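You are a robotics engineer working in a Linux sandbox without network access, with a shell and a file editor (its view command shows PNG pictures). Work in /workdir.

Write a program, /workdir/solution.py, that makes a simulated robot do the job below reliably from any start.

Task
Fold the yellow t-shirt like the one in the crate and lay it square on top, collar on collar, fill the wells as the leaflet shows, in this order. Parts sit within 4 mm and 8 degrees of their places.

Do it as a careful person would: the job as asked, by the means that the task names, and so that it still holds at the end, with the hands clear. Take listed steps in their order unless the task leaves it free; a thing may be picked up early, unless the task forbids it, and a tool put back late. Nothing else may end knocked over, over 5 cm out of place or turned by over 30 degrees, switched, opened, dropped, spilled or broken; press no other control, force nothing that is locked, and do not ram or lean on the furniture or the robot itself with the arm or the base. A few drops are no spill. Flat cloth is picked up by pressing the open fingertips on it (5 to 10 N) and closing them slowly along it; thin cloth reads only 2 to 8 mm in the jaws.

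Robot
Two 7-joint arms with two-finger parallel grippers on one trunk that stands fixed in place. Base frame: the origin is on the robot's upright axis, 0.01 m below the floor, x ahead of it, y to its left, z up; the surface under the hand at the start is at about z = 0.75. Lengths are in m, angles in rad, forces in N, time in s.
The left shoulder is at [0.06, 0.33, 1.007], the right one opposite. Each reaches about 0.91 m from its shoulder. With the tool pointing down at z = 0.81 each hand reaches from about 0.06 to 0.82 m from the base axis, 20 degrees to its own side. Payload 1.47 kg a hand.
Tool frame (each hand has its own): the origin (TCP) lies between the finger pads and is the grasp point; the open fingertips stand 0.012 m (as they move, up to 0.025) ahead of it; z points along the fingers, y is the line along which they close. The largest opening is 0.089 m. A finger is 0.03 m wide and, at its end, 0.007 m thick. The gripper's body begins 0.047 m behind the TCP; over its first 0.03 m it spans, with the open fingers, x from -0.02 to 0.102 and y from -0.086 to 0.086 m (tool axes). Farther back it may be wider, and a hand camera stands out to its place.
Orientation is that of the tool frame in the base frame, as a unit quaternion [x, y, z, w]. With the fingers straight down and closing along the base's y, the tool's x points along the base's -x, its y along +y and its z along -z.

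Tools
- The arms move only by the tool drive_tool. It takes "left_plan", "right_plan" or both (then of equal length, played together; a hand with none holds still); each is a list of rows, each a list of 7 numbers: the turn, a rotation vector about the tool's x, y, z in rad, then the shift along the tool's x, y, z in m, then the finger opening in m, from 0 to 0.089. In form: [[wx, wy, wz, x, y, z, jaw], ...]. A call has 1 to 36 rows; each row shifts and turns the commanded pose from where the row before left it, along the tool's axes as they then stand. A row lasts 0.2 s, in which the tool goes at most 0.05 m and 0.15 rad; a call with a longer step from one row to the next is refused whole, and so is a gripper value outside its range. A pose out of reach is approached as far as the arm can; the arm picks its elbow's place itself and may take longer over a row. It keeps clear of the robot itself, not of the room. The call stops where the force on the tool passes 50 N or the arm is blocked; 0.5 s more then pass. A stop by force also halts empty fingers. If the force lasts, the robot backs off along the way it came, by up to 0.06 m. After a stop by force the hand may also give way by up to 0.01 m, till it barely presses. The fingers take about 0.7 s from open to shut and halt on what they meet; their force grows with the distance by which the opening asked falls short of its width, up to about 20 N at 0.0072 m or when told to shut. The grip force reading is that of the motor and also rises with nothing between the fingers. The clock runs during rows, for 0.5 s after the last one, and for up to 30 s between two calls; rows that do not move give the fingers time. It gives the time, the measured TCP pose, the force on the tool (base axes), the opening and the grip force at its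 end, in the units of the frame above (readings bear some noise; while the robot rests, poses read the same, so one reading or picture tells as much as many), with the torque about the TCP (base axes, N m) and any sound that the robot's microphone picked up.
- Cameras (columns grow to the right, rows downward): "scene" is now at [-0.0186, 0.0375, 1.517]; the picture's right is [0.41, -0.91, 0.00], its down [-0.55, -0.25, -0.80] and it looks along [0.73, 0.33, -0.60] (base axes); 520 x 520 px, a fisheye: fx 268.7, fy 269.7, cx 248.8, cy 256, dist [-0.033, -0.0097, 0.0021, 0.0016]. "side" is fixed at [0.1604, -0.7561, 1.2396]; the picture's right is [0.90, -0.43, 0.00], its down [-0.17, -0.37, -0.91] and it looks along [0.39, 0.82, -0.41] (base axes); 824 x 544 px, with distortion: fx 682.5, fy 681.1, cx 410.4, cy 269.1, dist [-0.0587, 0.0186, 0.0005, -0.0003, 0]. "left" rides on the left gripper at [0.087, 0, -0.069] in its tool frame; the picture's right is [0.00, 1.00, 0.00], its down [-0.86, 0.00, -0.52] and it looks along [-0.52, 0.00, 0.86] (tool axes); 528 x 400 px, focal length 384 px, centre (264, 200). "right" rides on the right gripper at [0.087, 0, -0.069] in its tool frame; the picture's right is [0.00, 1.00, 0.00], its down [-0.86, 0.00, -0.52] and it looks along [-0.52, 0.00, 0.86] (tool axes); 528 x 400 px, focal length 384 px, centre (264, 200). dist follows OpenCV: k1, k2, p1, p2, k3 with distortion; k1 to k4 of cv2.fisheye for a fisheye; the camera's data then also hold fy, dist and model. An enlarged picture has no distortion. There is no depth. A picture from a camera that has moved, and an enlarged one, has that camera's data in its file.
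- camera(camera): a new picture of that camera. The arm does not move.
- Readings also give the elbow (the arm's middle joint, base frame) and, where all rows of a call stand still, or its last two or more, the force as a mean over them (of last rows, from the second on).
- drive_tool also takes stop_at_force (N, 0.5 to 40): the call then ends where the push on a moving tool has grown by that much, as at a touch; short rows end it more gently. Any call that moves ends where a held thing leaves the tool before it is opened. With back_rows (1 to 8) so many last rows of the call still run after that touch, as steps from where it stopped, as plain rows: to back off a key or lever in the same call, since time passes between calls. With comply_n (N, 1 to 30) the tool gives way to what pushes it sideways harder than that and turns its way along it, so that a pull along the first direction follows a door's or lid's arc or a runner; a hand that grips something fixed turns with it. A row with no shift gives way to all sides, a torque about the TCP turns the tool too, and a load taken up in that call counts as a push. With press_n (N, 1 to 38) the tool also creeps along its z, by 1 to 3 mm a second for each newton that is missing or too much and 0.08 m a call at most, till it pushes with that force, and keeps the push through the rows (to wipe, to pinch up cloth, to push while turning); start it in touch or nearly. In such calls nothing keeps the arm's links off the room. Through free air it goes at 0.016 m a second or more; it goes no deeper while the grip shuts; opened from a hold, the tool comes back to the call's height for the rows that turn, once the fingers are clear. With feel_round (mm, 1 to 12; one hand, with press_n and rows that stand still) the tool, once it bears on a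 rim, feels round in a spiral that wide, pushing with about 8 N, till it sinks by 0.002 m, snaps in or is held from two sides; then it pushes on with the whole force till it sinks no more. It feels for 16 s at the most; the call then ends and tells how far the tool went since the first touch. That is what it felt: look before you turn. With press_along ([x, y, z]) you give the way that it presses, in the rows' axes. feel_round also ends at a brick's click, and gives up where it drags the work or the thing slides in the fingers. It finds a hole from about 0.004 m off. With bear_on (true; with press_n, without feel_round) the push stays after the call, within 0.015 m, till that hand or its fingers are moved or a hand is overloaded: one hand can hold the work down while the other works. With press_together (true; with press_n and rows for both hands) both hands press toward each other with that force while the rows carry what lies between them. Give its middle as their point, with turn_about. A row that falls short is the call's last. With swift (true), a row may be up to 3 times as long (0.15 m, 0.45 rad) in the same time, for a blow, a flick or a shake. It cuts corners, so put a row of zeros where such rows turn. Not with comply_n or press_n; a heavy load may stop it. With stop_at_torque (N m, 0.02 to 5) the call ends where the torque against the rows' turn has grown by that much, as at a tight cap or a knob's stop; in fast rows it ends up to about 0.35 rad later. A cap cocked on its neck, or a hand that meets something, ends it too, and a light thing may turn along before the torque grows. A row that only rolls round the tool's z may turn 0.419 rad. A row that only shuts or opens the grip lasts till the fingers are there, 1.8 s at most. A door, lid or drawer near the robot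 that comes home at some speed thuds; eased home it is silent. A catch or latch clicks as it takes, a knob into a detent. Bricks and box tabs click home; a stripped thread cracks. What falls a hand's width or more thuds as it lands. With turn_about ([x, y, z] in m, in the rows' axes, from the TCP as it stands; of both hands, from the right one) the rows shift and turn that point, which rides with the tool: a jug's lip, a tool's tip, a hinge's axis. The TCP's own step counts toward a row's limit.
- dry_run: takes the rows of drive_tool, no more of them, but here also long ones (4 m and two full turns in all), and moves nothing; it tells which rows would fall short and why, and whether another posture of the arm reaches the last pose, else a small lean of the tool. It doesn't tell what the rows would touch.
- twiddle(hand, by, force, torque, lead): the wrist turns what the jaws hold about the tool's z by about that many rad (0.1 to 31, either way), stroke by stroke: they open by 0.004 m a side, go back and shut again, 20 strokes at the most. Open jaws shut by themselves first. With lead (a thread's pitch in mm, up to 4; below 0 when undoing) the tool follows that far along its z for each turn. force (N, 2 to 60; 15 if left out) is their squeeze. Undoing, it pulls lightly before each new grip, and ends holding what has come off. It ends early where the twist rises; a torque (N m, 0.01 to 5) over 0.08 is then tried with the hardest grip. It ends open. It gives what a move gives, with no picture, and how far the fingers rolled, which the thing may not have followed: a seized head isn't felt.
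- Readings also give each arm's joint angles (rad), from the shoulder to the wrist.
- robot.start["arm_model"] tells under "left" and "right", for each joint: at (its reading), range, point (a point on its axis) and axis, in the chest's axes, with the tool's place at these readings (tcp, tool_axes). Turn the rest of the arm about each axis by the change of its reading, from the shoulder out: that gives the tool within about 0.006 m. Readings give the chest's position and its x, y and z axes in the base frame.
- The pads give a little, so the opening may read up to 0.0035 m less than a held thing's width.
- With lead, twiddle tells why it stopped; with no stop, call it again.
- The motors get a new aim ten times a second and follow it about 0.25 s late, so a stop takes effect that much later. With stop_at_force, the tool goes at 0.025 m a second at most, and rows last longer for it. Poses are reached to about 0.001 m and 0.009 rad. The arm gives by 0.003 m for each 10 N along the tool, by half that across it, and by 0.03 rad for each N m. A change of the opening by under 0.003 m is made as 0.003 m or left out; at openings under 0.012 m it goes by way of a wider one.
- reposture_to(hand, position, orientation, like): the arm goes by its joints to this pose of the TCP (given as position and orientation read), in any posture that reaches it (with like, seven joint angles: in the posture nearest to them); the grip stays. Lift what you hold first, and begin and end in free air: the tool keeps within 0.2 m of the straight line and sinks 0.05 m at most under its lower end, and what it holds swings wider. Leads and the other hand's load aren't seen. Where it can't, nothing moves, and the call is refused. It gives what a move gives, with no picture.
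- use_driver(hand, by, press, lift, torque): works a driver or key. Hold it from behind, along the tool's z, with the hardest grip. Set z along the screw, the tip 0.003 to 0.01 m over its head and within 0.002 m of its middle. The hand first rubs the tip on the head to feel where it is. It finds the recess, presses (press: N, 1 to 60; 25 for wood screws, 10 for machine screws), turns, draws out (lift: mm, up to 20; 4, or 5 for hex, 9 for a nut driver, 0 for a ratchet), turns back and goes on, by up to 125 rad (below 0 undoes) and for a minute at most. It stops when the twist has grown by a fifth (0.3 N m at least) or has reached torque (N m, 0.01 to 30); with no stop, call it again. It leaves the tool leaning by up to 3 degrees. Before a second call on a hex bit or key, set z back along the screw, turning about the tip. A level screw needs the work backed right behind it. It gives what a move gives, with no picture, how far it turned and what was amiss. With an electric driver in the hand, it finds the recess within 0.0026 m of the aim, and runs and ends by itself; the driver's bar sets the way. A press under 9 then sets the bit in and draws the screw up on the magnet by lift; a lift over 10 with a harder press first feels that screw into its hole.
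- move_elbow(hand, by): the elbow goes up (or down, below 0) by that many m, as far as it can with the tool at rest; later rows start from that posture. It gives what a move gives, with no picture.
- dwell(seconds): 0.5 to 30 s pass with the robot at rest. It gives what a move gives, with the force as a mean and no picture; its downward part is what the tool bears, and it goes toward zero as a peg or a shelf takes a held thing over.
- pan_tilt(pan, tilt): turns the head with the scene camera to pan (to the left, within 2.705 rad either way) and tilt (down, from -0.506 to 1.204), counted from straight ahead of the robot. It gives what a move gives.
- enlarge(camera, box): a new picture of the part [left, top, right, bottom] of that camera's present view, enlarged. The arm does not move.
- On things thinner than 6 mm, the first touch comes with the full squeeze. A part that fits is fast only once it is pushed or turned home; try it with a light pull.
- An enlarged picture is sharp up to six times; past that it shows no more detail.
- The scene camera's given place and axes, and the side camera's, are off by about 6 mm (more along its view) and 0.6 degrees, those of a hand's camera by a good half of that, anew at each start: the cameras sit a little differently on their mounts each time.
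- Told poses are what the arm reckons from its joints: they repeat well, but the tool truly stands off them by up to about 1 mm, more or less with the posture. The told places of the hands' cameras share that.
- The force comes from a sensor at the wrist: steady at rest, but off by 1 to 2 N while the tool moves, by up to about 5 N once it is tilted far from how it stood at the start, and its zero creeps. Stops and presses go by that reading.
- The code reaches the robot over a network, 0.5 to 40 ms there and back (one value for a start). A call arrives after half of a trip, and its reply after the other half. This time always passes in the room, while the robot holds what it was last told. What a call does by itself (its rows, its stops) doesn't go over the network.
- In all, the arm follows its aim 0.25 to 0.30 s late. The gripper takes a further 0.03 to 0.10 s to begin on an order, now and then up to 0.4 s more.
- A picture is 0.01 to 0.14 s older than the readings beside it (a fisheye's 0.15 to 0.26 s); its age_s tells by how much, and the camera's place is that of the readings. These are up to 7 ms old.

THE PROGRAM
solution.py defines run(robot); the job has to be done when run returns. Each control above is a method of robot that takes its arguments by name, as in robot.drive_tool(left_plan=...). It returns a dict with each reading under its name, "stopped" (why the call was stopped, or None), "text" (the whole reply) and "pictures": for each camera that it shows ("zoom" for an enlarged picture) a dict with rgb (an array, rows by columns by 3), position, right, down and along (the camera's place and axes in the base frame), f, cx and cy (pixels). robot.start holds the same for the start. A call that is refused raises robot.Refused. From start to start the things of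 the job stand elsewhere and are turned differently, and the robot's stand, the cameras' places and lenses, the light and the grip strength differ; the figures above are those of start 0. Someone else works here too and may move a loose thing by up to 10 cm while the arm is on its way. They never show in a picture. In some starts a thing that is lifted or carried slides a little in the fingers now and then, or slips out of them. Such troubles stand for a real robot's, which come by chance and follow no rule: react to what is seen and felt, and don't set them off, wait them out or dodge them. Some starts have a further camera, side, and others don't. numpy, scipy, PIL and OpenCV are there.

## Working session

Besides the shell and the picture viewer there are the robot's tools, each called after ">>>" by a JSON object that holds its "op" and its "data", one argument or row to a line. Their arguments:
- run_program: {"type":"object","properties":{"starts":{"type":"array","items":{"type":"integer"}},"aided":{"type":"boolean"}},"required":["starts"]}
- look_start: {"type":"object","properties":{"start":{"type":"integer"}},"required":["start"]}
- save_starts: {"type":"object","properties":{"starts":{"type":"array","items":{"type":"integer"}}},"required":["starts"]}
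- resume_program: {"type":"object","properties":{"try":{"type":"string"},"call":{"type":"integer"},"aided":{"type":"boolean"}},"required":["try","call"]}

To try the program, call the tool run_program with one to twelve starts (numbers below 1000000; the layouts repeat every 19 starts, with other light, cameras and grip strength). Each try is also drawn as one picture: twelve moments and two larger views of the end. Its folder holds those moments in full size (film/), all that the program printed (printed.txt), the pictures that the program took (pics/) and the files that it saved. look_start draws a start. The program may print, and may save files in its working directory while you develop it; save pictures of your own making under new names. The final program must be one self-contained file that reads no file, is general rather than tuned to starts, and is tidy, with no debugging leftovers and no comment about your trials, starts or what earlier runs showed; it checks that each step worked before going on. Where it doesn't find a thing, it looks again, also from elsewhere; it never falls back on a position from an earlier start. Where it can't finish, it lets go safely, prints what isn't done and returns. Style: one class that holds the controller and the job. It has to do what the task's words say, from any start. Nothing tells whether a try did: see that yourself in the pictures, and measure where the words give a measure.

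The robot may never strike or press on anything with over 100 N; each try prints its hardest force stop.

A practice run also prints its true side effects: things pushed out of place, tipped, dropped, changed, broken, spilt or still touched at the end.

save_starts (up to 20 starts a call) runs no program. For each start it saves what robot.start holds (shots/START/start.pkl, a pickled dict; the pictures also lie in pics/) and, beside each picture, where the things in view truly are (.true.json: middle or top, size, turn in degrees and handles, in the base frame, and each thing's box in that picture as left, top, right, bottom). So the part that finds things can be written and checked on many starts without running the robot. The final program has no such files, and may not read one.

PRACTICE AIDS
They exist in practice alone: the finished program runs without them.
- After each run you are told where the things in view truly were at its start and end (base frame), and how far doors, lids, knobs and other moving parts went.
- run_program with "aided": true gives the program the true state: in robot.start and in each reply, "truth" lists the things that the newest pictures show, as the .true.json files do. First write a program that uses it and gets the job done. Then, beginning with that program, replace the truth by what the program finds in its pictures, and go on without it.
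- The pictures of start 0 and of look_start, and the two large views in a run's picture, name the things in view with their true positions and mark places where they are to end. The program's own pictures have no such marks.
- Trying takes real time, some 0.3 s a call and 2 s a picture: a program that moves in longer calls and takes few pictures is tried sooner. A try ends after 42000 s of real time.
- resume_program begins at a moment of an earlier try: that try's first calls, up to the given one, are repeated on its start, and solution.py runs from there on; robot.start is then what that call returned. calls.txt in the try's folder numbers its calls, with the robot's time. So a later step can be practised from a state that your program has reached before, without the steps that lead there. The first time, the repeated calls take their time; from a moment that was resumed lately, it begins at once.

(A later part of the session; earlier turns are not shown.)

```bash
cd /workdir && cat src/00_head.py src/05_util.py src/06_shapes.py src/10_motion.py
```

```text
"""Pack a gift crate: fold a t-shirt onto the one in the crate, then stand four parts in their wells."""
from collections import namedtuple
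from itertools import cycle, islice, pairwise, product

import cv2
import numpy as np
from scipy.ndimage import binary_fill_holes, maximum_filter1d
from scipy.optimize import least_squares, minimize
from scipy.spatial.transform import Rotation

HANDS = ('left', 'right')
SIDE = dict(left=1, right=-1)
OUTWARD = dict(left=np.pi / 2, right=-np.pi / 2)     # headings of the tools with their cameras apart
UP = np.array([0.0, 0.0, 1.0])
FAR, LEFT = np.eye(2)
WIDE = 0.089                                # largest opening of the jaws
LENS = np.array([0.087, 0.0, -0.069])       # hand camera in the tool frame
LENS_TILT = 0.543                           # lean of the tool at which its camera looks straight down
WRIST = 0.247                               # from the wrist to the TCP
WRIST_REACH = 0.632                         # usable distance from shoulder to wrist

CRATE = (0.0, 0.0, 0.311, 0.371)            # shapes in the crate's frame: x away from the robot, y to the left
CRATE_INSIDE = (0.0, 0.0, 0.295, 0.355)
RIM, STRIP, FLOOR = 0.036, 0.027, 0.008     # heights of the crate's rim, the top of its wells and its floor
PILE, PILE_TOP = (-0.003, 0.05, 0.244, 0.215), 0.029
HEM = 0.470                                 # depth on the bench at which the spread shirt has its hem
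CELL = 0.002                                # grid on which cloth is mapped
BERRIES = 150                               # cells that the red of the shirt's print covers at least

# In the leaflet's order: footprint, outline of the top, height, the well, and bands of colour by shares of the height.
Part = namedtuple('Part', 'size top height well bands')
PARTS = {
    'coffee tin': Part((0.052,), (0.052,), 0.095, (-0.1085, -0.1306, 0.054), dict(red=(0.03, 0.85))),
    'honey jar': Part((0.044,), (0.0385,), 0.065, (-0.036, -0.1306, 0.046), dict(amber=(0.05, 0.22), white=(0.33, 0.62))),
    'nut tin': Part((0.056,), (0.056,), 0.056, (0.0362, -0.1306, 0.058), dict(blue=(0.04, 0.8))),
    'soap carton': Part((0.05, 0.028), (0.05, 0.028), 0.07, (0.1093, -0.1306, 0.052, 0.03), dict(white=(0.05, 0.95)))}
LEAVES = dict(green=(0.68, 0.82))           # the band of their labels' leaves, which tells top from bottom

# The left half of the shirt's outline when it lies flat, from the middle of its hem, with the collar toward the robot.
SHIRT = np.array([(0, 0), (0, 0.175), (-0.283, 0.17), (-0.27, 0.207), (-0.36, 0.265), (-0.472, 0.053), (-0.458, 0)])




def unit(v):
    v = np.asarray(v, float)
    return v / max(np.linalg.norm(v), 1e-9)


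def norm(v):
    return np.linalg.norm(v, axis=-1)


def heading(v):
    return float(np.arctan2(v[1], v[0]))


def ray(angle):
    return np.stack([np.cos(angle), np.sin(angle)], -1)


def wrap(angle, period=2 * np.pi):
    return (angle + period / 2) % period - period / 2


def at(xy, z):
    """Points of the plane, set at height z."""
    xy = np.asarray(xy, float)
    return np.concatenate([xy, np.broadcast_to(np.asarray(z, float)[..., None], xy.shape[:-1] + (1,))], -1)


def outward(frame, points):
    """Points given in a plane frame (x, y, turn), in the frame around it."""
    c, s = ray(frame[2])
    return np.asarray(points, float) @ np.array([[c, s], [-s, c]]) + frame[:2]


def inward(frame, points):
    c, s = ray(frame[2])
    return (np.asarray(points, float) - frame[:2]) @ np.array([[c, -s], [s, c]])


def tilt(lean, toward):
    """The turn that swings something pointing down toward the given heading."""
    return Rotation.from_rotvec(lean * np.array([np.sin(toward), -np.cos(toward), 0.0]))


def tool(yaw, lean=0.0):
    """Fingers down with the camera side toward yaw, then swung that way by lean."""
    return tilt(lean, yaw) * Rotation.from_euler('xz', [np.pi, yaw])


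def grid(low, high, cell):
    """Points of a rectangle of the plane, as an array of x by y by 2."""
    return np.stack(np.meshgrid(*[np.arange(a, b, cell) for a, b in zip(low, high)], indexing='ij'), -1)


def disc(radius):
    return cv2.getStructuringElement(cv2.MORPH_ELLIPSE, (2 * radius + 1,) * 2)


def blobs(mask):
    """The connected pieces of a mask, largest first."""
    count, labels, stats, _ = cv2.connectedComponentsWithStats(mask.astype(np.uint8))
    return [labels == i for i in sorted(range(1, count), key=lambda i: -stats[i, cv2.CC_STAT_AREA])[:12]]


def colours(rgb):
    """Masks of the colours that matter here. In the sun, yellow is clipped in red and green;
    white is what is paler than its surroundings."""
    r, g, b = np.moveaxis(rgb.astype(np.float32) + 4, -1, 0)
    clipped = (g > 220) & (g > 0.97 * r)
    return dict(yellow=((b < 0.68 * g) & (g > 0.72 * r) & (g < 1.06 * r) & (g > 35)) | (clipped & (b < 0.94 * g)),
                glare=clipped & (b >= 0.94 * g),
                red=(r > 1.45 * g) & (r > 1.45 * b) & (g < 1.3 * b) & (r > 35),
                amber=(b < 0.58 * g) & (g < 0.76 * r) & (r > 50),
                green=(g > 1.06 * r) & (g > 1.2 * b) & (g > 35),
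                blue=(b > 1.3 * r) & (b > 1.1 * g) & (b > 25),
                white=(b > 0.76 * r) & (b < 1.3 * r) & (b > np.minimum(1.15 * cv2.blur(b, (151, 151)), 240)))
def outline(*shapes):
    """Points and normals' headings along circles (x, y, diameter) and rectangles (x, y, length, width)."""
    points, normals = [], []
    for x, y, *size in shapes:
        if len(size) == 1:
            angles = np.linspace(0, 2 * np.pi, 48, endpoint=False)
            points.append([x, y] + size[0] / 2 * ray(angles))
        else:
            angles = np.repeat(np.arange(4) * np.pi / 2, 12)
            along = np.tile(np.linspace(-0.88, 0.88, 12), 4)[:, None] * ray(angles + np.pi / 2)
            points.append([x, y] + (ray(angles) + along) * size / 2)
        normals.append(angles)
    return np.concatenate(points), np.concatenate(normals)


def beyond(frame, size, points):
    """How far points lie outside a circle or rectangle of this size; below 0 inside it."""
    points = inward(frame, points)
    if len(size) == 1:
        return norm(points) - size[0] / 2
    out = abs(points) - np.divide(size, 2)
    return norm(np.maximum(out, 0)) + np.minimum(out.max(-1), 0)




class Packer:
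    """Controller and job. Once the bench is found, x runs from its front edge to the back,
    y from the crate's left wall to the left and z from its top upward."""

    def __init__(self, robot):
        self.robot = robot
        self.last = robot.start
        self.model = robot.start.get('arm_model')
        self.origin = np.array([0.0, 0.0, 0.745])
        self.axes = Rotation.identity()
        self.jaw = {h: WIDE for h in HANDS}
        self.holding = set()
        self.parked = set(HANDS)
        self.mount = {h: np.zeros(6) for h in HANDS}
        self.greys = {h: [] for h in HANDS}
        self.crate = None
        self.berths = {}
        self.line = self.fold_line = None
        self.bench = grid([-0.02, -0.3], [0.6, 0.82], CELL)
        self.shots = []
        self.cloth = None
        self.heaped, self.folded = True, False
        self.parts = {}
        self.ruled_out = []
        self.done = []

    # ------------------------------------------------------------------ moving

    def note(self, *words):
        print('[%.0f]' % self.last['time'], *[np.round(w, 4) if isinstance(w, (np.ndarray, float, np.floating)) else w for w in words], flush=True)

    def local(self, point):
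        return self.axes.inv().apply(np.asarray(point, float) - self.origin)

    def pose(self, h):
        return self.local(self.last[h + '_position']), self.axes.inv() * Rotation.from_quat(self.last[h + '_orientation'])

    def width(self, h):
        return self.last[h + '_grip_width']

    def load(self, h):
        return self.last[h + '_wrist_force'][2]

    def shoulder(self, h):
        return self.local([0.06, 0.33 if h == 'left' else -0.33, 1.007])

    def bearing(self, h, point):
        return heading(np.asarray(point)[:2] - self.shoulder(h)[:2])

    def distance(self, h, point):
        return float(norm(np.asarray(point)[:2] - self.shoulder(h)[:2]))

    def depth(self, h, y, reach):
        """How far along a line across the bench a hand gets with this reach."""
        x, dy = self.shoulder(h)[:2] - [0, y]
        return x + np.sqrt(max(0.0, reach ** 2 - dy ** 2))

    def stretch(self, h, p, R):
        """How far the wrist is from the shoulder with the tool at this pose."""
        z = R.apply(UP)
        v = p - WRIST * z - self.shoulder(h)
        return float(np.hypot(v @ z, norm(v - (v @ z) * z) - 0.076))

    @staticmethod
    def tip(jaw):
        """How far the fingertips stand ahead of the TCP at this opening."""
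        return np.sqrt(0.055 ** 2 - (jaw / 2 - 0.009) ** 2) - 0.030

    def fingertips(self, h):
        p, R = self.pose(h)
        return p + R.apply(UP * self.tip(self.jaw[h]))

    def tips_at(self, xy, z, R, jaw):
        """The way point that has the fingertips over xy, their lowest corner at height z."""
        low = abs(R.apply([0.015, 0, 0])[2]) + abs(R.apply([0, jaw / 2 + 0.004, 0])[2])
        return at(xy, z + low) - R.apply(UP * self.tip(jaw)), R, jaw

    def over(self, h, xy, z, yaw, jaw=0.0, lean=0.0, cant=0.0):
        """Like tips_at, with the tool leaning from or toward the shoulder as much as the reach asks for."""
        yaw = np.clip(yaw, self.bearing(h, xy) - 2.8, self.bearing(h, xy) + 2.8)
        for lean in np.arange(lean - 4 * max(0.0, 0.27 - self.distance(h, xy)), 1.7, 0.03):
            way = self.tips_at(xy, z, tilt(lean, self.bearing(h, xy)) * tool(yaw, cant), jaw)
            if self.stretch(h, *way[:2]) < WRIST_REACH - 0.006 or lean > 1.0 + 2.5 * z:
                break
        return way

    def yaw(self, h):
        """Heading of the tool's camera side, counted so that it lies within the wrist's turn."""
        p, R = self.pose(h)
        return self.yaw_of(h, p, R)

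    def yaw_of(self, h, p, R):
        q = R.as_quat()
        return self.bearing(h, p) + wrap(2 * np.arctan2(q[1], q[0]) - self.bearing(h, p))

    def rows(self, ways, step, turn):
        """Rows of drive_tool that lead through way points (position, orientation, opening)."""
        now = {h: (*self.pose(h), self.jaw[h]) for h in ways}
        rows = {h: [] for h in ways}
        for goals in zip(*ways.values()):
            goals = dict(zip(ways, goals))
            spin = {h: (now[h][1].inv() * goals[h][1]).as_rotvec() for h in ways}
            n = int(max(max(norm(goals[h][0] - now[h][0]) / step, norm(spin[h]) / turn) for h in ways)) + 1
            for h in ways:
                (p, R, jaw), (q, _, opening) = now[h], goals[h]
                for i in range(n):
                    shift = (R * Rotation.from_rotvec(spin[h] * i / n)).inv().apply((q - p) / n)
                    gap = np.clip(jaw + (opening - jaw) * (i + 1) / n, 0, WIDE)
                    rows[h].append([float(x) for x in (*spin[h] / n, *shift, gap)])
            now = goals
        return rows

    def move(self, ways, step=0.048, rest=0, slack=0.02, **options):
        """Drive through way points, {hand: [way, ...]}. Tells whether a stop that was asked for ended it.
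        Raises RuntimeError where something held is lost, or the arm is stopped otherwise or falls short."""
        swift = step > 0.05
        if swift:
            options['swift'] = True
        rows = self.rows(ways, step, 0.4 if swift else 0.148)
        for h in ways:
            rows[h] += [[0.0] * 6 + rows[h][-1][6:]] * rest
        for first in range(0, len(rows[h]), 36):
            plans = {h + '_plan': rows[h][first:first + 36] for h in ways}
            self.last = self.robot.drive_tool(**plans, **options)
            self.jaw.update({h: plans[h + '_plan'][-1][6] for h in ways})
            why = self.last['stopped']
            if not why:
                continue
            if 'left the tool' in why and not self.holding & set(ways):
                return self.move({h: w[-1:] for h, w in ways.items()}, step, rest, slack, **options)
            if 'asked' in why:
                return True
            raise RuntimeError(why)
        if not all(self.arrived(h, ways[h][-1]) for h in ways):
            self.last = self.robot.dwell(seconds=0.5)
        for h in ways:
            if norm(self.pose(h)[0] - ways[h][-1][0]) > slack:
                self.note('SHORT', h, ways[h][-1][0], self.pose(h)[0], self.last[h + '_joint angles'])
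                raise RuntimeError('the %s arm falls short' % h)
        return False

    def go(self, h, *ways, **options):
        return self.move({h: list(ways)}, **options)

    def shifted(self, h, by, jaw=None):
        p, R = self.pose(h)
        return p + by, R, self.jaw[h] if jaw is None else jaw

    def arrived(self, h, way, within=0.004):
        p, R = self.pose(h)
        return norm(p - way[0]) < within and (R.inv() * way[1]).magnitude() < 0.06

    def posture(self, h, way):
        """Joint angles that reach a way point with the elbow up and the forearm hardly rolled."""
        arm = self.model[h]
        goal = self.axes.apply(way[0]) + self.origin - self.last['chest position']

        def misses(angles):
            p, R = np.array(arm['tcp']), Rotation.from_matrix(np.transpose(arm['tool_axes']))
            for point, axis, by in reversed(list(zip(arm['point'], arm['axis'], angles - arm['at']))):
                turn = Rotation.from_rotvec(by * unit(axis))
                p, R = point + turn.apply(p - point), turn * R
            return [*p - goal, *0.3 * ((self.axes * way[1]).inv() * R).as_rotvec(), 0.01 * angles[2], 0.006 * angles[4]]

        swing, roll = heading(goal - arm['point'][0]), self.bearing(h, way[0]) - self.yaw_of(h, *way[:2])
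        guess = np.clip([-SIDE[h] * swing, 0.2, 0, 1.6, 0, 0.8, -SIDE[h] * roll], -3, 3)
        return least_squares(misses, guess, bounds=np.transpose(arm['range']), max_nfev=15).x

    def swing(self, h, way):
        """Go toward a way point by the joints wherever a straight move would twist the arm out of its posture."""
        now, like = self.last[h + '_joint angles'], self.posture(h, way)
        if (min(abs(now[1]), abs(like[1])) > 0.25 and now[1] * like[1] > 0
                and max(abs(now[k] - like[k]) for k in (2, 4)) < 0.9 and abs(now[6] - like[6]) < 4):
            return
        try:
            self.last = self.robot.reposture_to(hand=h, position=(self.axes.apply(way[0]) + self.origin).tolist(),
                                                orientation=(self.axes * way[1]).as_quat().tolist(), like=like.tolist())
        except self.robot.Refused as e:
            self.note('REFUSED', h, e, now, like)
            return
        if self.last['stopped']:
            raise RuntimeError(self.last['stopped'])

    def travel(self, goals, clear=0.17, slack=0.008):
        """Take hands through free air to {hand: way}: up to a clear height, across, and down.
        A hand that has nothing to do is first put aside."""
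        for h in set(HANDS) - set(goals) - self.parked - self.holding:
            self.park(h)
        self.parked -= set(goals)
        self.glide(goals, clear)
        if slack < np.inf and not all(self.arrived(h, goal) for h, goal in goals.items()):
            self.move({h: [goal] for h, goal in goals.items()}, rest=1, slack=slack)

    def glide(self, goals, clear=0.17):
        low = {h: [self.shifted(h, UP * (clear - self.pose(h)[0][2]))] for h in goals if self.pose(h)[0][2] < clear - 0.01}
        if low:
            self.move(low, 0.1, slack=0.05)
        ways = {}
        for h, (q, S, jaw) in goals.items():
            top = at(q[:2], max(q[2], clear))
            self.swing(h, (at(q[:2], max(q[2], 0.18)), S))
            p, R = self.pose(h)
            a, b = self.yaw(h), self.yaw_of(h, q, S)
            leans = [(X * tool(y).inv()).as_rotvec() for X, y in ((R, a), (S, b))]
            middle = Rotation.from_rotvec(np.mean(leans, 0)) * tool((a + b) / 2)
            ways[h] = [((p + top) / 2, middle, jaw), (top, S, jaw), (q, S, jaw)]
        self.move(ways, 0.13, slack=np.inf)

    def rest_pose(self, h):
        out = SIDE[h] * 0.5 - self.axes.as_rotvec()[2]
        return at(self.shoulder(h)[:2] + 0.36 * ray(out), 0.33), tool(out, 0.2), WIDE

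    def park(self, *hands):
        self.glide({h: self.rest_pose(h) for h in hands})
        self.parked |= set(hands)

    # ------------------------------------------------------------------ pictures

    def picture(self, h):
        """A picture of a hand's camera, with what is needed to project into it."""
        shot = self.robot.camera(camera=h)['pictures'][h]
        return self.balanced(dict(hand=h, rgb=shot['rgb'], f=shot['f'], position=np.array(shot['position']),
                                  centre=np.array([shot['cx'], shot['cy']]) - 0.5,
                                  axes=np.array([shot['right'], shot['down'], shot['along']]).T))

    def balanced(self, shot):
        """Take the camera's colour cast out of a picture, going by how it has shown the open grey fingers."""
        greys = self.greys[shot['hand']]
        if self.jaw[shot['hand']] == WIDE:
            patch = grid([0.45, 0.32], [0.5, 0.44], 0.005).reshape(-1, 2)
            columns, rows = (np.concatenate([patch, patch * [-1, 1]]) * shot['f'] + shot['centre']).astype(int).T
            grey = shot['rgb'][rows, columns].mean(0) + 1
            greys.append(grey / grey[1])
        gain, level = [1.05, 1.0, 0.96] / np.median(greys, 0), shot['rgb'] / 255
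        level *= gain + np.maximum(1 - gain, 0) * level ** 6
        return dict(shot, rgb=np.clip(255 * level + 0.5, 0, 255).astype(np.uint8))

    def camera(self, shot):
        """Place and axes of a picture's camera, corrected for how it sits on its mount."""
        mount = self.mount[shot['hand']]
        axes = self.axes.inv().as_matrix() @ shot['axes'] @ Rotation.from_rotvec(mount[3:]).as_matrix()
        return self.local(shot['position'] + shot['axes'] @ mount[:3]), axes

    def project(self, shot, points):
        eye, axes = self.camera(shot)
        v = (points - eye) @ axes
        return (shot['f'] * v[..., :2] / np.maximum(v[..., 2:], 1e-3) + shot['centre']).astype(np.float32)

    def sight(self, shot, pixels):
        """The camera's place and the directions in which it sees these pixels."""
        eye, axes = self.camera(shot)
        v = at((pixels - shot['centre']) / shot['f'], 1.0) @ axes.T
        return eye, v / norm(v)[..., None]

    @staticmethod
    def unhidden(shot):
        """1 where the open fingers do not cover the picture."""
        seen = np.ones(shot['rgb'].shape[:2], np.float32)
        finger = np.array([[1.2, 0.8], [1.2, 0.6], [0.60, 0.10], [0.38, 0.10], [0.30, 0.34], [0.36, 0.8]])
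        for side in (1, -1):
            cv2.fillPoly(seen, [(finger * [side, 1] * shot['f'] + shot['centre']).astype(np.int32)], 0)
        return seen

    def sample(self, shot, image, points):
        """What an image made from this picture holds at a 2-D array of points."""
        return cv2.remap(image, self.project(shot, points), None, cv2.INTER_LINEAR)

    def view_pose(self, h, point, distance, yaw, slant, around):
        """The pose that looks at a point from as near to this slant as the arm allows."""
        for slant in sorted(np.arange(-0.3, 1.2, 0.02), key=lambda s: abs(s - slant)):
            swing = tilt(slant, self.bearing(h, point)) * tilt(around, self.bearing(h, point) + np.pi / 2)
            R = swing * tool(yaw, LENS_TILT)
            p = point + swing.apply(UP * distance) - R.apply(LENS)
            ahead = (p - R.apply(UP * WRIST) - self.shoulder(h))[:2] @ ray(self.bearing(h, point))
            if ahead > 0.16 and self.stretch(h, p, R) < WRIST_REACH - 0.015:
                break
        return p, R, WIDE

    def look(self, h, xy, distance, turn=0.0, slant=0.0, z=0.0, around=0.0):
        """Take a picture of a place, the camera's side turned by so much from straight away from the shoulder.
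        The view slants away from the shoulder, and by around to the left."""
        way = self.view_pose(h, at(xy, z), distance, self.bearing(h, xy) + turn, slant, around)
        self.travel({h: way}, slack=np.inf)
        self.go(h, self.shifted(h, 0))
        return self.picture(h)

    def look_around(self, point, distance):
        return [self.look(self.nearer(point), point[:2], distance, 0.0, slant, point[2], around)
                for slant, around in ((0.75, 0), (0.15, 0.55), (-0.3, 0), (0.15, -0.55))]

    def nearer(self, xy):
        return min(HANDS, key=lambda h: self.distance(h, xy))
```

```bash
cd /workdir && cat src/40_clothsee.py src/20_see.py; cat dev/sum.sh dev/ed.py
```

```text
    # ------------------------------------------------------------------ seeing the shirt

    def cloth_in(self, shots):
        """Mask of the largest piece of shirt that the pictures show on the bench, or None."""
        votes, count, places = 0.0, 0.0, at(self.bench, 0.005)
        for shot in shots:
            tint = colours(cv2.GaussianBlur(shot['rgb'], (0, 0), 0.8))
            seen = self.sample(shot, self.unhidden(shot) * ~tint['glare'], places) > 0.99
            votes = votes + seen * self.sample(shot, tint['yellow'].astype(np.float32), places)
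            count = count + seen
        mask = (votes > 0.6 * count) & (self.bench[..., 0] > 0) & (beyond(self.crate, CRATE[2:], self.bench) > 0.012)
        pieces = blobs(cv2.morphologyEx(mask.astype(np.uint8), cv2.MORPH_OPEN, disc(1)))
        return binary_fill_holes(pieces[0]) if pieces and pieces[0].sum() * CELL ** 2 > 0.012 else None

    def observe(self, middle, distance=0.6):
        """Map the shirt on the bench from two sides. Gives the points that it covers."""
        aims = [np.add(middle, [0, side * 0.2 * distance]) for side in (1, -1)]
        self.shots = [self.look('left', aim, distance, -self.bearing('left', aim)) for aim in aims]
        self.cloth = self.cloth_in(self.shots)
        if self.cloth is None:
            raise RuntimeError('the shirt is nowhere in sight')
        return self.bench[self.cloth]

    def print_shows(self, point):
        """Whether the head sees the shirt's print near a point."""
        point = self.axes.apply(point) + self.origin
        way = point - [0, 0, 1.52]
        self.robot.pan_tilt(pan=heading(way), tilt=float(np.arctan2(-way[2], norm(way[:2]))))
        shot = self.robot.enlarge(camera='scene', box=[205, 205, 305, 305])['pictures']['zoom']
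        v = np.array([shot['right'], shot['down'], shot['along']]) @ (point - shot['position'])
        tint = colours(cv2.GaussianBlur(shot['rgb'], (0, 0), 1.5))
        near = norm((np.argwhere(tint['red'] | tint['green'])[:, ::-1] - [shot['cx'], shot['cy']]) * v[2] / shot['f'] - v[:2]) < 0.07
        self.note('print', near.sum() * (v[2] / shot['f']) ** 2 * 1e4)
        return near.sum() * (v[2] / shot['f']) ** 2 > 0.0001

    def tints(self, places, plain):
        """Where among places the last pictures show the shirt's yellow and its print's red, going by a plain part of it."""
        images = [np.log(cv2.GaussianBlur(self.sample(shot, shot['rgb'], places), (0, 0), 1) + 4.0) for shot in self.shots]
        seen = [cv2.erode(self.sample(shot, self.unhidden(shot), places), disc(3)) > 0.99 for shot in self.shots]
        images = np.array(images) - np.median(np.array(images)[plain & np.array(seen)], 0)
        return ((images @ [-1.5, 2.5, -1] > -0.25) & seen).any(0), ((images @ [1, -1.2, 0.2] > 0.24) & seen).any(0)

    def face_up(self):
        """Whether the last pictures show the print on the shirt."""
        inner = cv2.erode(self.cloth.astype(np.uint8), disc(10)) > 0
        return self.tints(at(self.bench, 0.005), inner)[1][inner].sum() > BERRIES

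    def find_packet(self):
        """The frame of the folded shirt."""
        self.folded = False
        cloth = self.observe((0.16, self.fold_line), 0.45)
        frame, size = self.box(cloth)
        self.note('PACKET', frame, size, len(cloth) * CELL ** 2 / np.prod(size))
        if abs(size - PILE[2:]).max() > 0.04 or len(cloth) * CELL ** 2 < 0.82 * np.prod(size):
            raise RuntimeError('the halves do not lie on each other')
        self.folded = True
        return frame

    def inspect_pile(self):
        """How far the cloth passes the pile's edges, [[far, left], [near, right]], and the points of its print's red."""
        pile, z, XY = self.pile(), PILE_TOP + 0.014, grid([-0.22, -0.22], [0.22, 0.22], CELL)
        self.shots = [self.look(self.nearer(pile), pile[:2], 0.45, turn, 0.0, z) for turn in (0.6, -0.6)]
        yellow, red = self.tints(at(outward(pile, XY), z), norm(XY) < 0.09)
        cloth = XY[blobs(cv2.morphologyEx(yellow.astype(np.uint8), cv2.MORPH_OPEN, disc(2)))[0]]
        berries = XY[red & (norm(XY) < 0.08)]
        over = np.array([cloth.max(0), -cloth.min(0)]) - np.divide(PILE[2:], 2) - 2 * CELL
        self.note('OVER', over.ravel(), len(berries) * CELL ** 2, np.median(berries, 0))
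        return over, berries

    def find_hem(self, limit):
        """The frame of the strip's hem, as the hands see it beyond a depth while they hold the shoulders over it."""
        self.shots = [self.picture(h) for h in HANDS]
        mask = 0
        for shot in self.shots:
            yellow = colours(cv2.GaussianBlur(shot['rgb'], (0, 0), 1.5))['yellow'].astype(np.uint8)
            fingers = (np.array([[-0.1, 0.08], [0.1, 1.0]]) * shot['f'] + shot['centre']).astype(int)
            mask = mask | self.sample(shot, cv2.rectangle(yellow, *fingers.tolist(), 0, -1), at(self.bench, 0.012))
        mask &= (self.bench[..., 0] > limit) & (beyond(self.crate, CRATE[2:], self.bench) > 0.012)
        pieces = [piece for piece in blobs(cv2.morphologyEx(mask, cv2.MORPH_OPEN, disc(4))) if piece.sum() * CELL ** 2 > 0.0005]
        if not pieces:
            raise RuntimeError('the hem does not show')
        cloth = self.bench[np.any(pieces, 0)]
        ys = cloth[:, 1].mean() + np.linspace(-0.05, 0.05, 11)
        slope = np.polyfit(ys, [np.max(cloth[:, 0] * (abs(cloth[:, 1] - y) < 0.005)) for y in ys], 1)[0]
        frame = at(cloth.mean(0), np.clip(-0.7 * slope, -0.25, 0.25))
        x, y = inward(frame, cloth).T
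        end = np.percentile(x, 98)
        return at(outward(frame, [end, np.percentile(y[x > end - 0.05], [1, 99]).mean()]), frame[2])

    def outside(self, points):
        """How far points lie outside the shirt as it was last mapped; below 0 inside it."""
        out, inside = (cv2.distanceTransform(m.astype(np.uint8), cv2.DIST_L2, 5) for m in (~self.cloth, self.cloth))
        index = ((points - self.bench[0, 0]) / CELL).astype(np.float32)
        return CELL * cv2.remap(out - inside, index[None, :, ::-1], None, cv2.INTER_LINEAR, borderMode=cv2.BORDER_REPLICATE)[0]

    def fit_shirt(self):
        """The frame of the spread shirt, and how far its body and its top are from lying flat."""
        half = np.concatenate([np.linspace(a, b, int(norm(b - a) / 0.01), endpoint=False) for a, b in zip(SHIRT, SHIRT[1:])])
        edge = np.concatenate([half, half * [1, -1]])
        body = edge[:, 0] > -0.24
        cloth = self.bench[self.cloth]

        def fit(turn):
            x, y = inward(np.array([0, 0, turn]), cloth).T
            hem = np.percentile(x, 99)
            start = at(outward(np.array([0, 0, turn]), [hem, y[x > hem - 0.2].mean()]), turn)
            frame = least_squares(lambda v: self.outside(outward(start + v - 1, edge[body])), np.ones(3),
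                                  loss='soft_l1', f_scale=0.003, diff_step=0.003).x - 1 + start
            off = abs(self.outside(outward(frame, edge)))
            return frame, np.percentile(off[body], 95), np.percentile(off[~body], 90)

        return min(map(fit, (0.0, -0.3, -0.6)), key=lambda result: result[1])

    @staticmethod
    def corner(cloth, tip, inset=0.008):
        """Where and with what heading of the tool to pinch a corner of the cloth."""
        out = unit(tip - cloth[norm(cloth - tip) < 0.05].mean(0))
        return tip - inset * out, wrap(heading(out) + np.pi / 2, np.pi)

    def inland(self, point):
        """The direction that leads from a point of the shirt's edge into it."""
        cloth = self.bench[self.cloth]
        return unit(cloth[np.argsort(norm(cloth - point))[:600]].mean(0) - point)

    def cuffs(self, cloth):
        """Where and how to pinch the cuffs of a shirt that was spread by two tips, or None. They are those two if the hem
        lies broad across the far side. If one tip lies there, well off the middle, the shirt was held by a diagonal."""
        left, right = (cloth[np.argmax(cloth @ [-0.3, side])] for side in (1, -1))
        x, y = inward(at((left + right) / 2, heading(left - right) - np.pi / 2), cloth).T
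        far = x > x.max() - 0.05
        if norm(left - right) < 0.45 or x.max() < 0.11:
            return None
        if np.ptp(y[far]) < 0.28:
            side = np.sign(y[far].mean())
            tip = np.argmax(x + 0.25 * side * y)
            if abs(y[tip]) < 0.05:
                return None
            left, right = (cloth[tip], right) if side > 0 else (left, cloth[tip])
        return dict(left=self.corner(cloth, left), right=self.corner(cloth, right))

    @staticmethod
    def loose_end(cloth):
        """Where and how to pinch the end that sticks farthest out of a heap."""
        out = cloth - cloth.mean(0)
        tip = cloth[np.argmax(norm(out) + 0.3 * out[:, 1])]
        lobe = norm(cloth - tip) < 0.06
        way = ray(heading(out[lobe & (norm(out) > norm(out[lobe]).max() - 0.024)].mean(0)) - 0.06)
        return cloth.mean(0) + way * ((out[lobe] @ way).max() - 0.013), wrap(heading(way) + np.pi / 2, np.pi)

    def fan_tips(self, cloth):
        """Where and how to pinch the apex of the fanned shirt and the end of its nearest long lobe."""
        apex = cloth[cloth[:, 1].argmax()]
        away, angle = norm(cloth - apex), np.arctan2(cloth[:, 0] - apex[0], apex[1] - cloth[:, 1])
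        angles = np.arange(-1.2, 1.2, 0.01)
        reach = np.array([away[abs(angle - a) < 0.01].max(initial=0) for a in angles])
        long = np.minimum(np.where(reach == maximum_filter1d(reach, 9), 0.45, 0.495), away.max() - 0.035)
        cuff = cloth[np.argmax(away * (angle < angles[np.argmax(reach > long)] + 0.07))]
        return dict(left=self.corner(cloth, apex), right=self.corner(cloth, cuff))

    @staticmethod
    def box(cloth):
        """Frame and size of the smallest rectangle round the cloth that lies roughly along the bench's axes."""
        boxes = []
        for turn in np.arange(-0.5, 0.5, 0.01):
            low, high = np.percentile(inward(np.array([0, 0, turn]), cloth), [0.5, 99.5], axis=0)
            boxes.append((np.prod(high - low), turn, outward(np.array([0, 0, turn]), (low + high) / 2), high - low))
        _, turn, middle, size = min(boxes)
        return at(middle, turn), size

    # ------------------------------------------------------------------ finding the bench, the crate and the parts

    def find_crate(self, shots, guess, span, turn, cell):
        levels = {RIM: outline(CRATE, CRATE_INSIDE), STRIP: outline(*(part.well for part in PARTS.values()))}
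        return next(self.matches(shots, levels, guess, span, np.arange(-turn, turn + 1e-6, 8 * cell), cell))

    def search(self):
        """Look round with both hands until the crate shows. Gives its rough frame."""
        for h, bearings in (('right', (0.3, -0.3)), ('left', (-0.4, 0.1)), ('right', (0.8, -0.9)), ('left', (0.7, -0.9))):
            for bearing in bearings:
                middle = self.shoulder(h)[:2] + 0.64 * ray(bearing)
                frame, score = self.find_crate([self.look(h, middle, 0.64, slant=0.3)], at(middle, 0.0), 0.35, 1.1, 0.003)
                if 0.17 < score < 0.4:
                    frame, score = self.find_crate([self.look(h, frame[:2], 0.6, slant=0.2)], frame, 0.1, 0.3, 0.003)
                if score > 0.3:
                    return frame
            self.park(h)
        raise RuntimeError('the crate is nowhere in sight')

    def find_front_edge(self, shots):
        """A frame on the bench's front edge, with x across it."""
        along = np.arange(-0.45, 0.45, 0.003)
        line = np.stack([0 * along, along], -1), 0 * along
        return next(self.matches(shots, {0.0: line}, np.zeros(3), (0.07, 0.002), np.arange(-0.1, 0.1, 0.004), 0.002))

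    def rebase(self, frame, z=0.0):
        self.origin = self.origin + self.axes.apply(at(frame[:2], z))
        self.axes = self.axes * Rotation.from_euler('z', frame[2])

    def survey(self):
        """Find the crate, calibrate both hand cameras and set the bench frame."""
        self.park(*HANDS)
        crate = self.search()
        self.rebase(at(outward(crate, [-0.28, CRATE[3] / 2]), crate[2]))
        self.park(*HANDS)
        shots, heights = [], []
        for h in HANDS:
            aim = np.array([0.16, np.clip(self.shoulder(h)[1], -0.27, 0.3)])
            views = [self.look(h, aim + offset, *view) for offset, *view in (
                ((0, 0), 0.58, 0, 0), ((0, 0.13), 0.45, 1.4, 0.1), ((0, 0), 0.3, 1.4, 0),
                ((0.1, 0), 0.45, 0, 0.45), ((0, 0), 0.3, -1.4, 0), ((0, -0.13), 0.45, -1.4, 0.1))]
            heights.append(self.calibrate(h, views, aim))
            shots += views
            self.park(h)
        self.rebase(np.zeros(3), min(np.mean(heights), min(heights) + 0.0015))
        edge, score = self.find_front_edge(shots)
        if score < 0.25:
            raise RuntimeError("the bench's edge does not show")
        self.rebase(edge)
        self.crate = np.array([0.28, -CRATE[3] / 2, 0.0])
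        self.locate_crate()

    def locate_crate(self):
        h = self.nearer(self.crate)
        for turn, span in ((0.0, 0.12), (0.7, 0.3), (-0.7, 0.3)):
            shot = self.look(h, self.crate[:2] - [0.03, 0], 0.55, turn)
            frame, score = self.find_crate([shot], self.crate, span, 0.5, 0.003)
            if score > 0.25:
                self.crate = self.find_crate([shot], frame, 0.012, 0.024, 0.001)[0]
                return
        raise RuntimeError('the crate is no longer in sight')

    def take_stock(self, mishaps=()):
        """See which parts sit in their wells, find the others, and stand up again any that has fallen."""
        self.done = [name for name in self.done if name not in PARTS or self.sits(name)]
        self.parts = {name: self.well(name) for name in PARTS if name in self.done}
        barred, self.ruled_out = [(self.crate, CRATE[2:])] + [(frame, (0.03,)) for frame in self.ruled_out], []
        for x, ys in ((0.1, (-0.45, -0.25, -0.05, 0.15)), (0.32, (-0.52, -0.36, -0.2, -0.04)), (0.2, (0.15, 0.35, 0.55)),
                      (0.04, (-0.55, -0.35, -0.15, 0.05))):
            if len(self.parts) < len(PARTS):
                shots = [self.look(self.nearer((x, y)), (x, y), 0.45, slant=0.4) for y in ys]
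                for name in set(PARTS) - set(self.parts):
                    frame = self.find_standing(name, shots, [x + 0.06, np.mean(ys)], (0.2, np.ptp(ys) / 2 + 0.15))
                    if frame is not None and all(beyond(*place, frame[:2]) > 0 for place in barred):
                        self.parts[name] = frame
        for name in PARTS:
            if name not in self.parts:
                self.recover(name, *self.find_fallen(name, mishaps))

    def find_fallen(self, name, mishaps):
        """Look for a part's colours, first where things went wrong, and then closely at what shows them.
        Gives the part's middle and its turn."""
        fits, enough = [(0.0,)], 0.08 if len(PARTS[name].size) == 1 else 0.2
        for xy in [*mishaps, (0.2, -0.36), (0.2, -0.1), (0.2, 0.2), (0.2, 0.5)]:
            for place in islice(self.sightings(name, self.look_around(at(xy, RIM), 0.45)), 4):
                views = self.look_around(place, 0.31)
                fits.append(self.fit_part(name, views, self.fit_part(name, views, place)[1]))
                self.note('FALLEN', name, place, *fits[-1][:2], fits[-1][2].apply(UP))
                if fits[-1][0] > enough + 0.1:
                    break
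            score, *pose = max(fits, key=lambda fit: fit[0])
            if score > enough:
                return pose
        raise RuntimeError('the %s is nowhere in sight' % name)
cd /workdir; for d in runs/$1_start*; do echo "== ${d#*start} L$((${d#*start}%19)) $(grep -c FIT $d/log.txt)"; grep -E "${2:-Trying|Stopped|  AT|STRIP|OVER|BOXTRUE|ROUND|MOVED|RECOVER|Not packed|Error}" $d/log.txt | cut -c1-190 | awk '!s[$0]++'; done
def sub(f,*pairs):
    s=open('/workdir/'+f).read()
    for a,b in pairs:
        assert a in s,(f,a)
        s=s.replace(a,b)
    open('/workdir/'+f,'w').write(s)
def put(f,a,b,new):
    s=open('/workdir/'+f).read();i=s.index(a);j=s.index(b,i+1) if b else len(s)
    open('/workdir/'+f,'w').write(s[:i]+new+s[j:])
```

```bash
cd /workdir && cat dev/seq.py dev/trio.py; ls runs | sed 's/_start.*//' | uniq -c | tail -12; grep -vE "touch|lead " runs/044_start80/log.txt | cut -c1-230 | head -70
```

```text
import sys,glob,re;sys.path.insert(0,'/workdir/dev')
from cm import *
ims=[];lab=[];cols=int(sys.argv[3]);cell=0.8*cols/1900
for spec in sys.argv[2].split(','):
    s,*r=spec.split(':');d=f'/workdir/runs/{sys.argv[1]}_start{s}'
    F=sorted(glob.glob(d+'/o[0-9][0-9]*_obs.pkl'),key=lambda f:int(f.split('/')[-1][1:].split('_')[0]))
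    pins=[];txt=[]
    for l in open(d+'/log.txt'):
        if 'TRUE obs' in l: pins.append([]);txt.append('')
        if " pinch {" in l and pins: pins[-1]+=[v[0] for v in eval(l.split('pinch ')[1]).values()]
        if re.search('ROUND [cf]',l): txt[-1]+=l.split()[2]
    for k in list(range(len(F)))[slice(*map(int,r)) if r else slice(None)]:
        b=load(F[k]);low=np.array((-0.06,b.line-0.36));im=ortho(b,low,(0.5,b.line+0.44),cell)
        for v in pins[k]:
            i=((v-low)/cell).astype(int);cv2.drawMarker(im,(int(im.shape[1]-1-i[1]),int(im.shape[0]-1-i[0])),(0,0,0),cv2.MARKER_CROSS,11,1)
        ims.append(im[:int(0.555/cell),:int(0.795/cell)]);lab.append(f"{s} {k} {txt[k]}")
show(ims,cols,1,lab)
import sys,glob,re;sys.path.insert(0,'/workdir/dev')
from cm import *
ims=[];lab=[];cell=float(sys.argv[3]) if len(sys.argv)>3 else 0.0018
def view(b,frame,hx,hy,z):
    XY=outward(frame,grid((-hx,-hy),(hx,hy),cell));tot=0;cnt=0
    for s in b.shots:
        w=b.sample(s,cv2.distanceTransform(np.pad(b.unhidden(s)[1:-1,1:-1],1).astype(np.uint8),cv2.DIST_L2,3),at(XY,z))**10
        tot=tot+w[...,None].astype(float)*b.sample(s,s['rgb'],at(XY,z));cnt=cnt+w.astype(float)
    im=np.ascontiguousarray((tot/np.maximum(cnt,1e-9)[...,None]).astype(np.uint8))
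    if hasattr(b,'keys'):
        for k,c in zip(inward(frame,b.keys[:,:2]),[(255,0,0),(255,0,255),(0,0,255),(0,255,255),(255,255,255)]):
            i=((k+(hx,hy))/cell).astype(int);cv2.circle(im,(int(i[1]),int(i[0])),2,c,-1)
    r=[((np.array([hy,hx])+s*np.array(PILE[:1:-1])/2)/cell).astype(int).tolist() for s in(-1,1)]
    cv2.rectangle(im,*r,(0,255,0),1)
    return np.ascontiguousarray(im[::-1,::-1])
for pat in sys.argv[1].split(','):
  for d in sorted(glob.glob(f'/workdir/runs/{pat}')):
    F=sorted(glob.glob(d+'/o[0-9][0-9]*_*.pkl'),key=lambda f:int(f.split('/')[-1][1:].split('_')[0]))
    E=[i for i,f in enumerate(F) if 'end' in f]
    if not E: continue
    b=load(F[E[0]-1]);fr,_=b.box(b.bench[b.cloth]);a=view(b,fr,0.16,0.14,0.015)
    b=load(F[E[0]]);e=view(b,b.pile(),0.16,0.14,0.043)
    ims.append(np.hstack([a,e]));lab.append(d.split('/')[-1].replace('start',''))
show(ims,int(sys.argv[2]),1,lab)
      1 028
     12 029
      1 030
      1 031
      1 032
      1 033
     10 034
     12 035
      8 036
     12 038
     11 043
     12 044
[0] {'rounds': 7, 'tries': 2, 'nudge': 0.006, 'crumple': False, 'wells': True}
[93] PLAN -0.25 -0.2 -0.25 0.0563 -0.0837 2.0508
[102] TRUE obs 2min [[126, 427, 5], [161, 468, 1], [188, 404, 0], [212, 582, 6], [232, 468, 1]] 0.2 top 0.0799
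[133] top coffee tin 0.6859
[136] top coffee tin 0.7643
[141] grip coffee tin left [ 0.2823 -0.489  -0.8253] 0.0522 15.9
[181] top nut tin 0.7509
[186] top nut tin 0.819
[191] grip nut tin left [-0. -0. -1.] 0.0556 18.4
[224] top soap carton 0.7234
[226] top soap carton 0.8118
[232] grip soap carton left [ 0. -0. -1.] 0.028 16.8
[263] top honey jar 0.7599
[267] top honey jar 0.8275
[273] grip honey jar left [-0. -0. -1.] 0.0437 16.7
[299] slid [ 0.2829 -0.1892  0.0017] False [[-1.1, 1.7, -2.4]]
[321] slid [ 0.2846 -0.2596  0.008 ] False [[-1.9, 2.2, -2.9]]
[340] slid [ 0.2874 -0.3289  0.0177] False [[-1.8, 2.6, -3.8]]
[358] slid [ 0.2886 -0.399   0.0251] False [[-1.1, 2.7, -1.5]]
[372] TRUE obs 5min [[126, 427, 5], [161, 468, 1], [188, 404, 0], [212, 582, 6], [232, 468, 1]] 0.2 top 0.0799
[372] FIT [ 0.2266  0.3731 -0.7713] 0.0848 0.2537
[372] ROUND fan
[381] pinch {'left': ([0.208, 0.573], [-0.23, -0.0], 0.0021)}
[405] TRUE obs 9min [[271, 61, 17], [308, -87, 2], [122, -91, 6], [224, 405, 13], [233, 154, 8]] 0.41 top 0.0509
[419] pinch {'left': ([0.23, 0.41], [-0.05, -0.0], 0.0032), 'right': ([0.135, -0.095], [-0.37, 0.45], 0.0032)}
[427] span 0.5105
[427] print 6.139
[450] TRUE obs 14min [[416, 140, 9], [251, -131, 1], [-21, -4, -123], [168, 417, 13], [85, 161, 5]] 0.76 top 0.0209
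[450] FIT [ 0.3395  0.0026 -0.545 ] 0.0058 0.0558
[468] TRUE obs 15min [[415, 305, 10], [378, 4, 1], [-15, -58, 4], [168, 418, 13], [103, 172, 20]] 0.72 top 0.0259
[468] FIT [ 0.3976  0.1577 -0.1044] 0.0324 0.0885
[468] ROUND cuffs
[497] pinch {'left': ([0.154, 0.41], [0.21, -0.0], 0.0032), 'right': ([0.132, -0.062], [0.73, 0.45], 0.0024)}
[504] span 0.5136
[504] print 1.5127
[524] TRUE obs 20min [[222, 35, 8], [-17, -34, -97], [258, -47, 4], [179, 418, 18], [255, 239, 1]] 0.52 top 0.0309
[524] FIT [ 0.2832  0.1221 -0.1202] 0.0537 0.1354
[524] ROUND cuffs
[550] pinch {'left': ([0.161, 0.41], [0.12, -0.0], 0.0), 'right': ([0.134, -0.072], [0.67, 0.45], 0.0024)}
[557] pinch {'left': ([0.161, 0.41], [0.12, -0.0], 0.0), 'right': ([0.134, -0.072], [0.67, 0.45], 0.0024)}
[564] pinch {'left': ([0.161, 0.41], [0.12, -0.0], 0.0018), 'right': ([0.134, -0.072], [0.67, 0.45], 0.0024)}
[570] span 0.4921
[570] print 14.7069
[594] TRUE obs 28min [[407, 172, 1], [249, -133, 4], [-17, 1, -114], [131, 412, 3], [99, 155, 7]] 0.73 top 0.0279
[594] FIT [ 0.3434  0.018  -0.4729] 0.0104 0.0691
[610] TRUE obs 29min [[397, 291, 2], [356, -13, 1], [-18, -50, -13], [130, 414, 3], [112, 165, 19]] 0.69 top 0.0269
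[610] FIT [ 0.388   0.1507 -0.0813] 0.0382 0.0917
[610] ROUND fan
[617] pinch {'left': ([0.127, 0.402], [0.32, -0.0], 0.0028)}
[635] TRUE obs 31min [[167, 78, 1], [363, -33, 1], [223, -77, 20], [219, 419, 0], [299, 182, 30]] 0.39 top 0.0349
[659] pinch {'left': ([0.225, 0.41], [-0.16, -0.0], 0.0021), 'right': ([0.141, -0.103], [0.11, 0.4], 0.0021)}
[666] span 0.515
[686] TRUE obs 35min [[214, 168, 1], [222, -156, 1], [67, -248, 26], [81, 272, 20], [121, 10, 5]] 0.45 top 0.0389
[686] FIT [ 0.2458  0.0039 -0.0593] 0.0207 0.0868
[686] ROUND cuffs
[701] pinch {'left': ([0.072, 0.263], [0.59, -0.0], 0.0028), 'right': ([0.049, -0.247], [-0.36, -0.0], 0.0032)}
[708] span 0.5105
[708] print 10.775
[728] TRUE obs 40min [[410, 159, 1], [244, -133, 1], [-29, -14, -119], [179, 398, 15], [99, 144, 6]] 0.71 top 0.0259
[728] FIT [ 0.3265  0.0067 -0.5368] 0.0082 0.0759
[747] TRUE obs 41min [[391, 317, 1], [374, 10, 1], [-7, -75, 13], [170, 406, 16], [125, 162, 15]] 0.67 top 0.0269
[747] FIT [ 0.3823  0.1606 -0.0565] 0.0307 0.1119
[747] ROUND cuffs
[775] pinch {'left': ([0.156, 0.404], [0.01, -0.0], 0.0032), 'right': ([0.13, -0.055], [1.05, 0.6], 0.0018)}
[780] span 0.5156
[780] print 1.4704
[802] TRUE obs 46min [[222, 50, 11], [-20, -34, -92], [258, -55, 8], [186, 398, 24], [282, 231, 1]] 0.55 top 0.0359
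[802] FIT [ 0.2949  0.1262 -0.1487] 0.0442 0.1396
[802] ROUND fan
[813] pinch {'left': ([0.298, 0.171], [-1.44, -0.0], 0.0056)}
```

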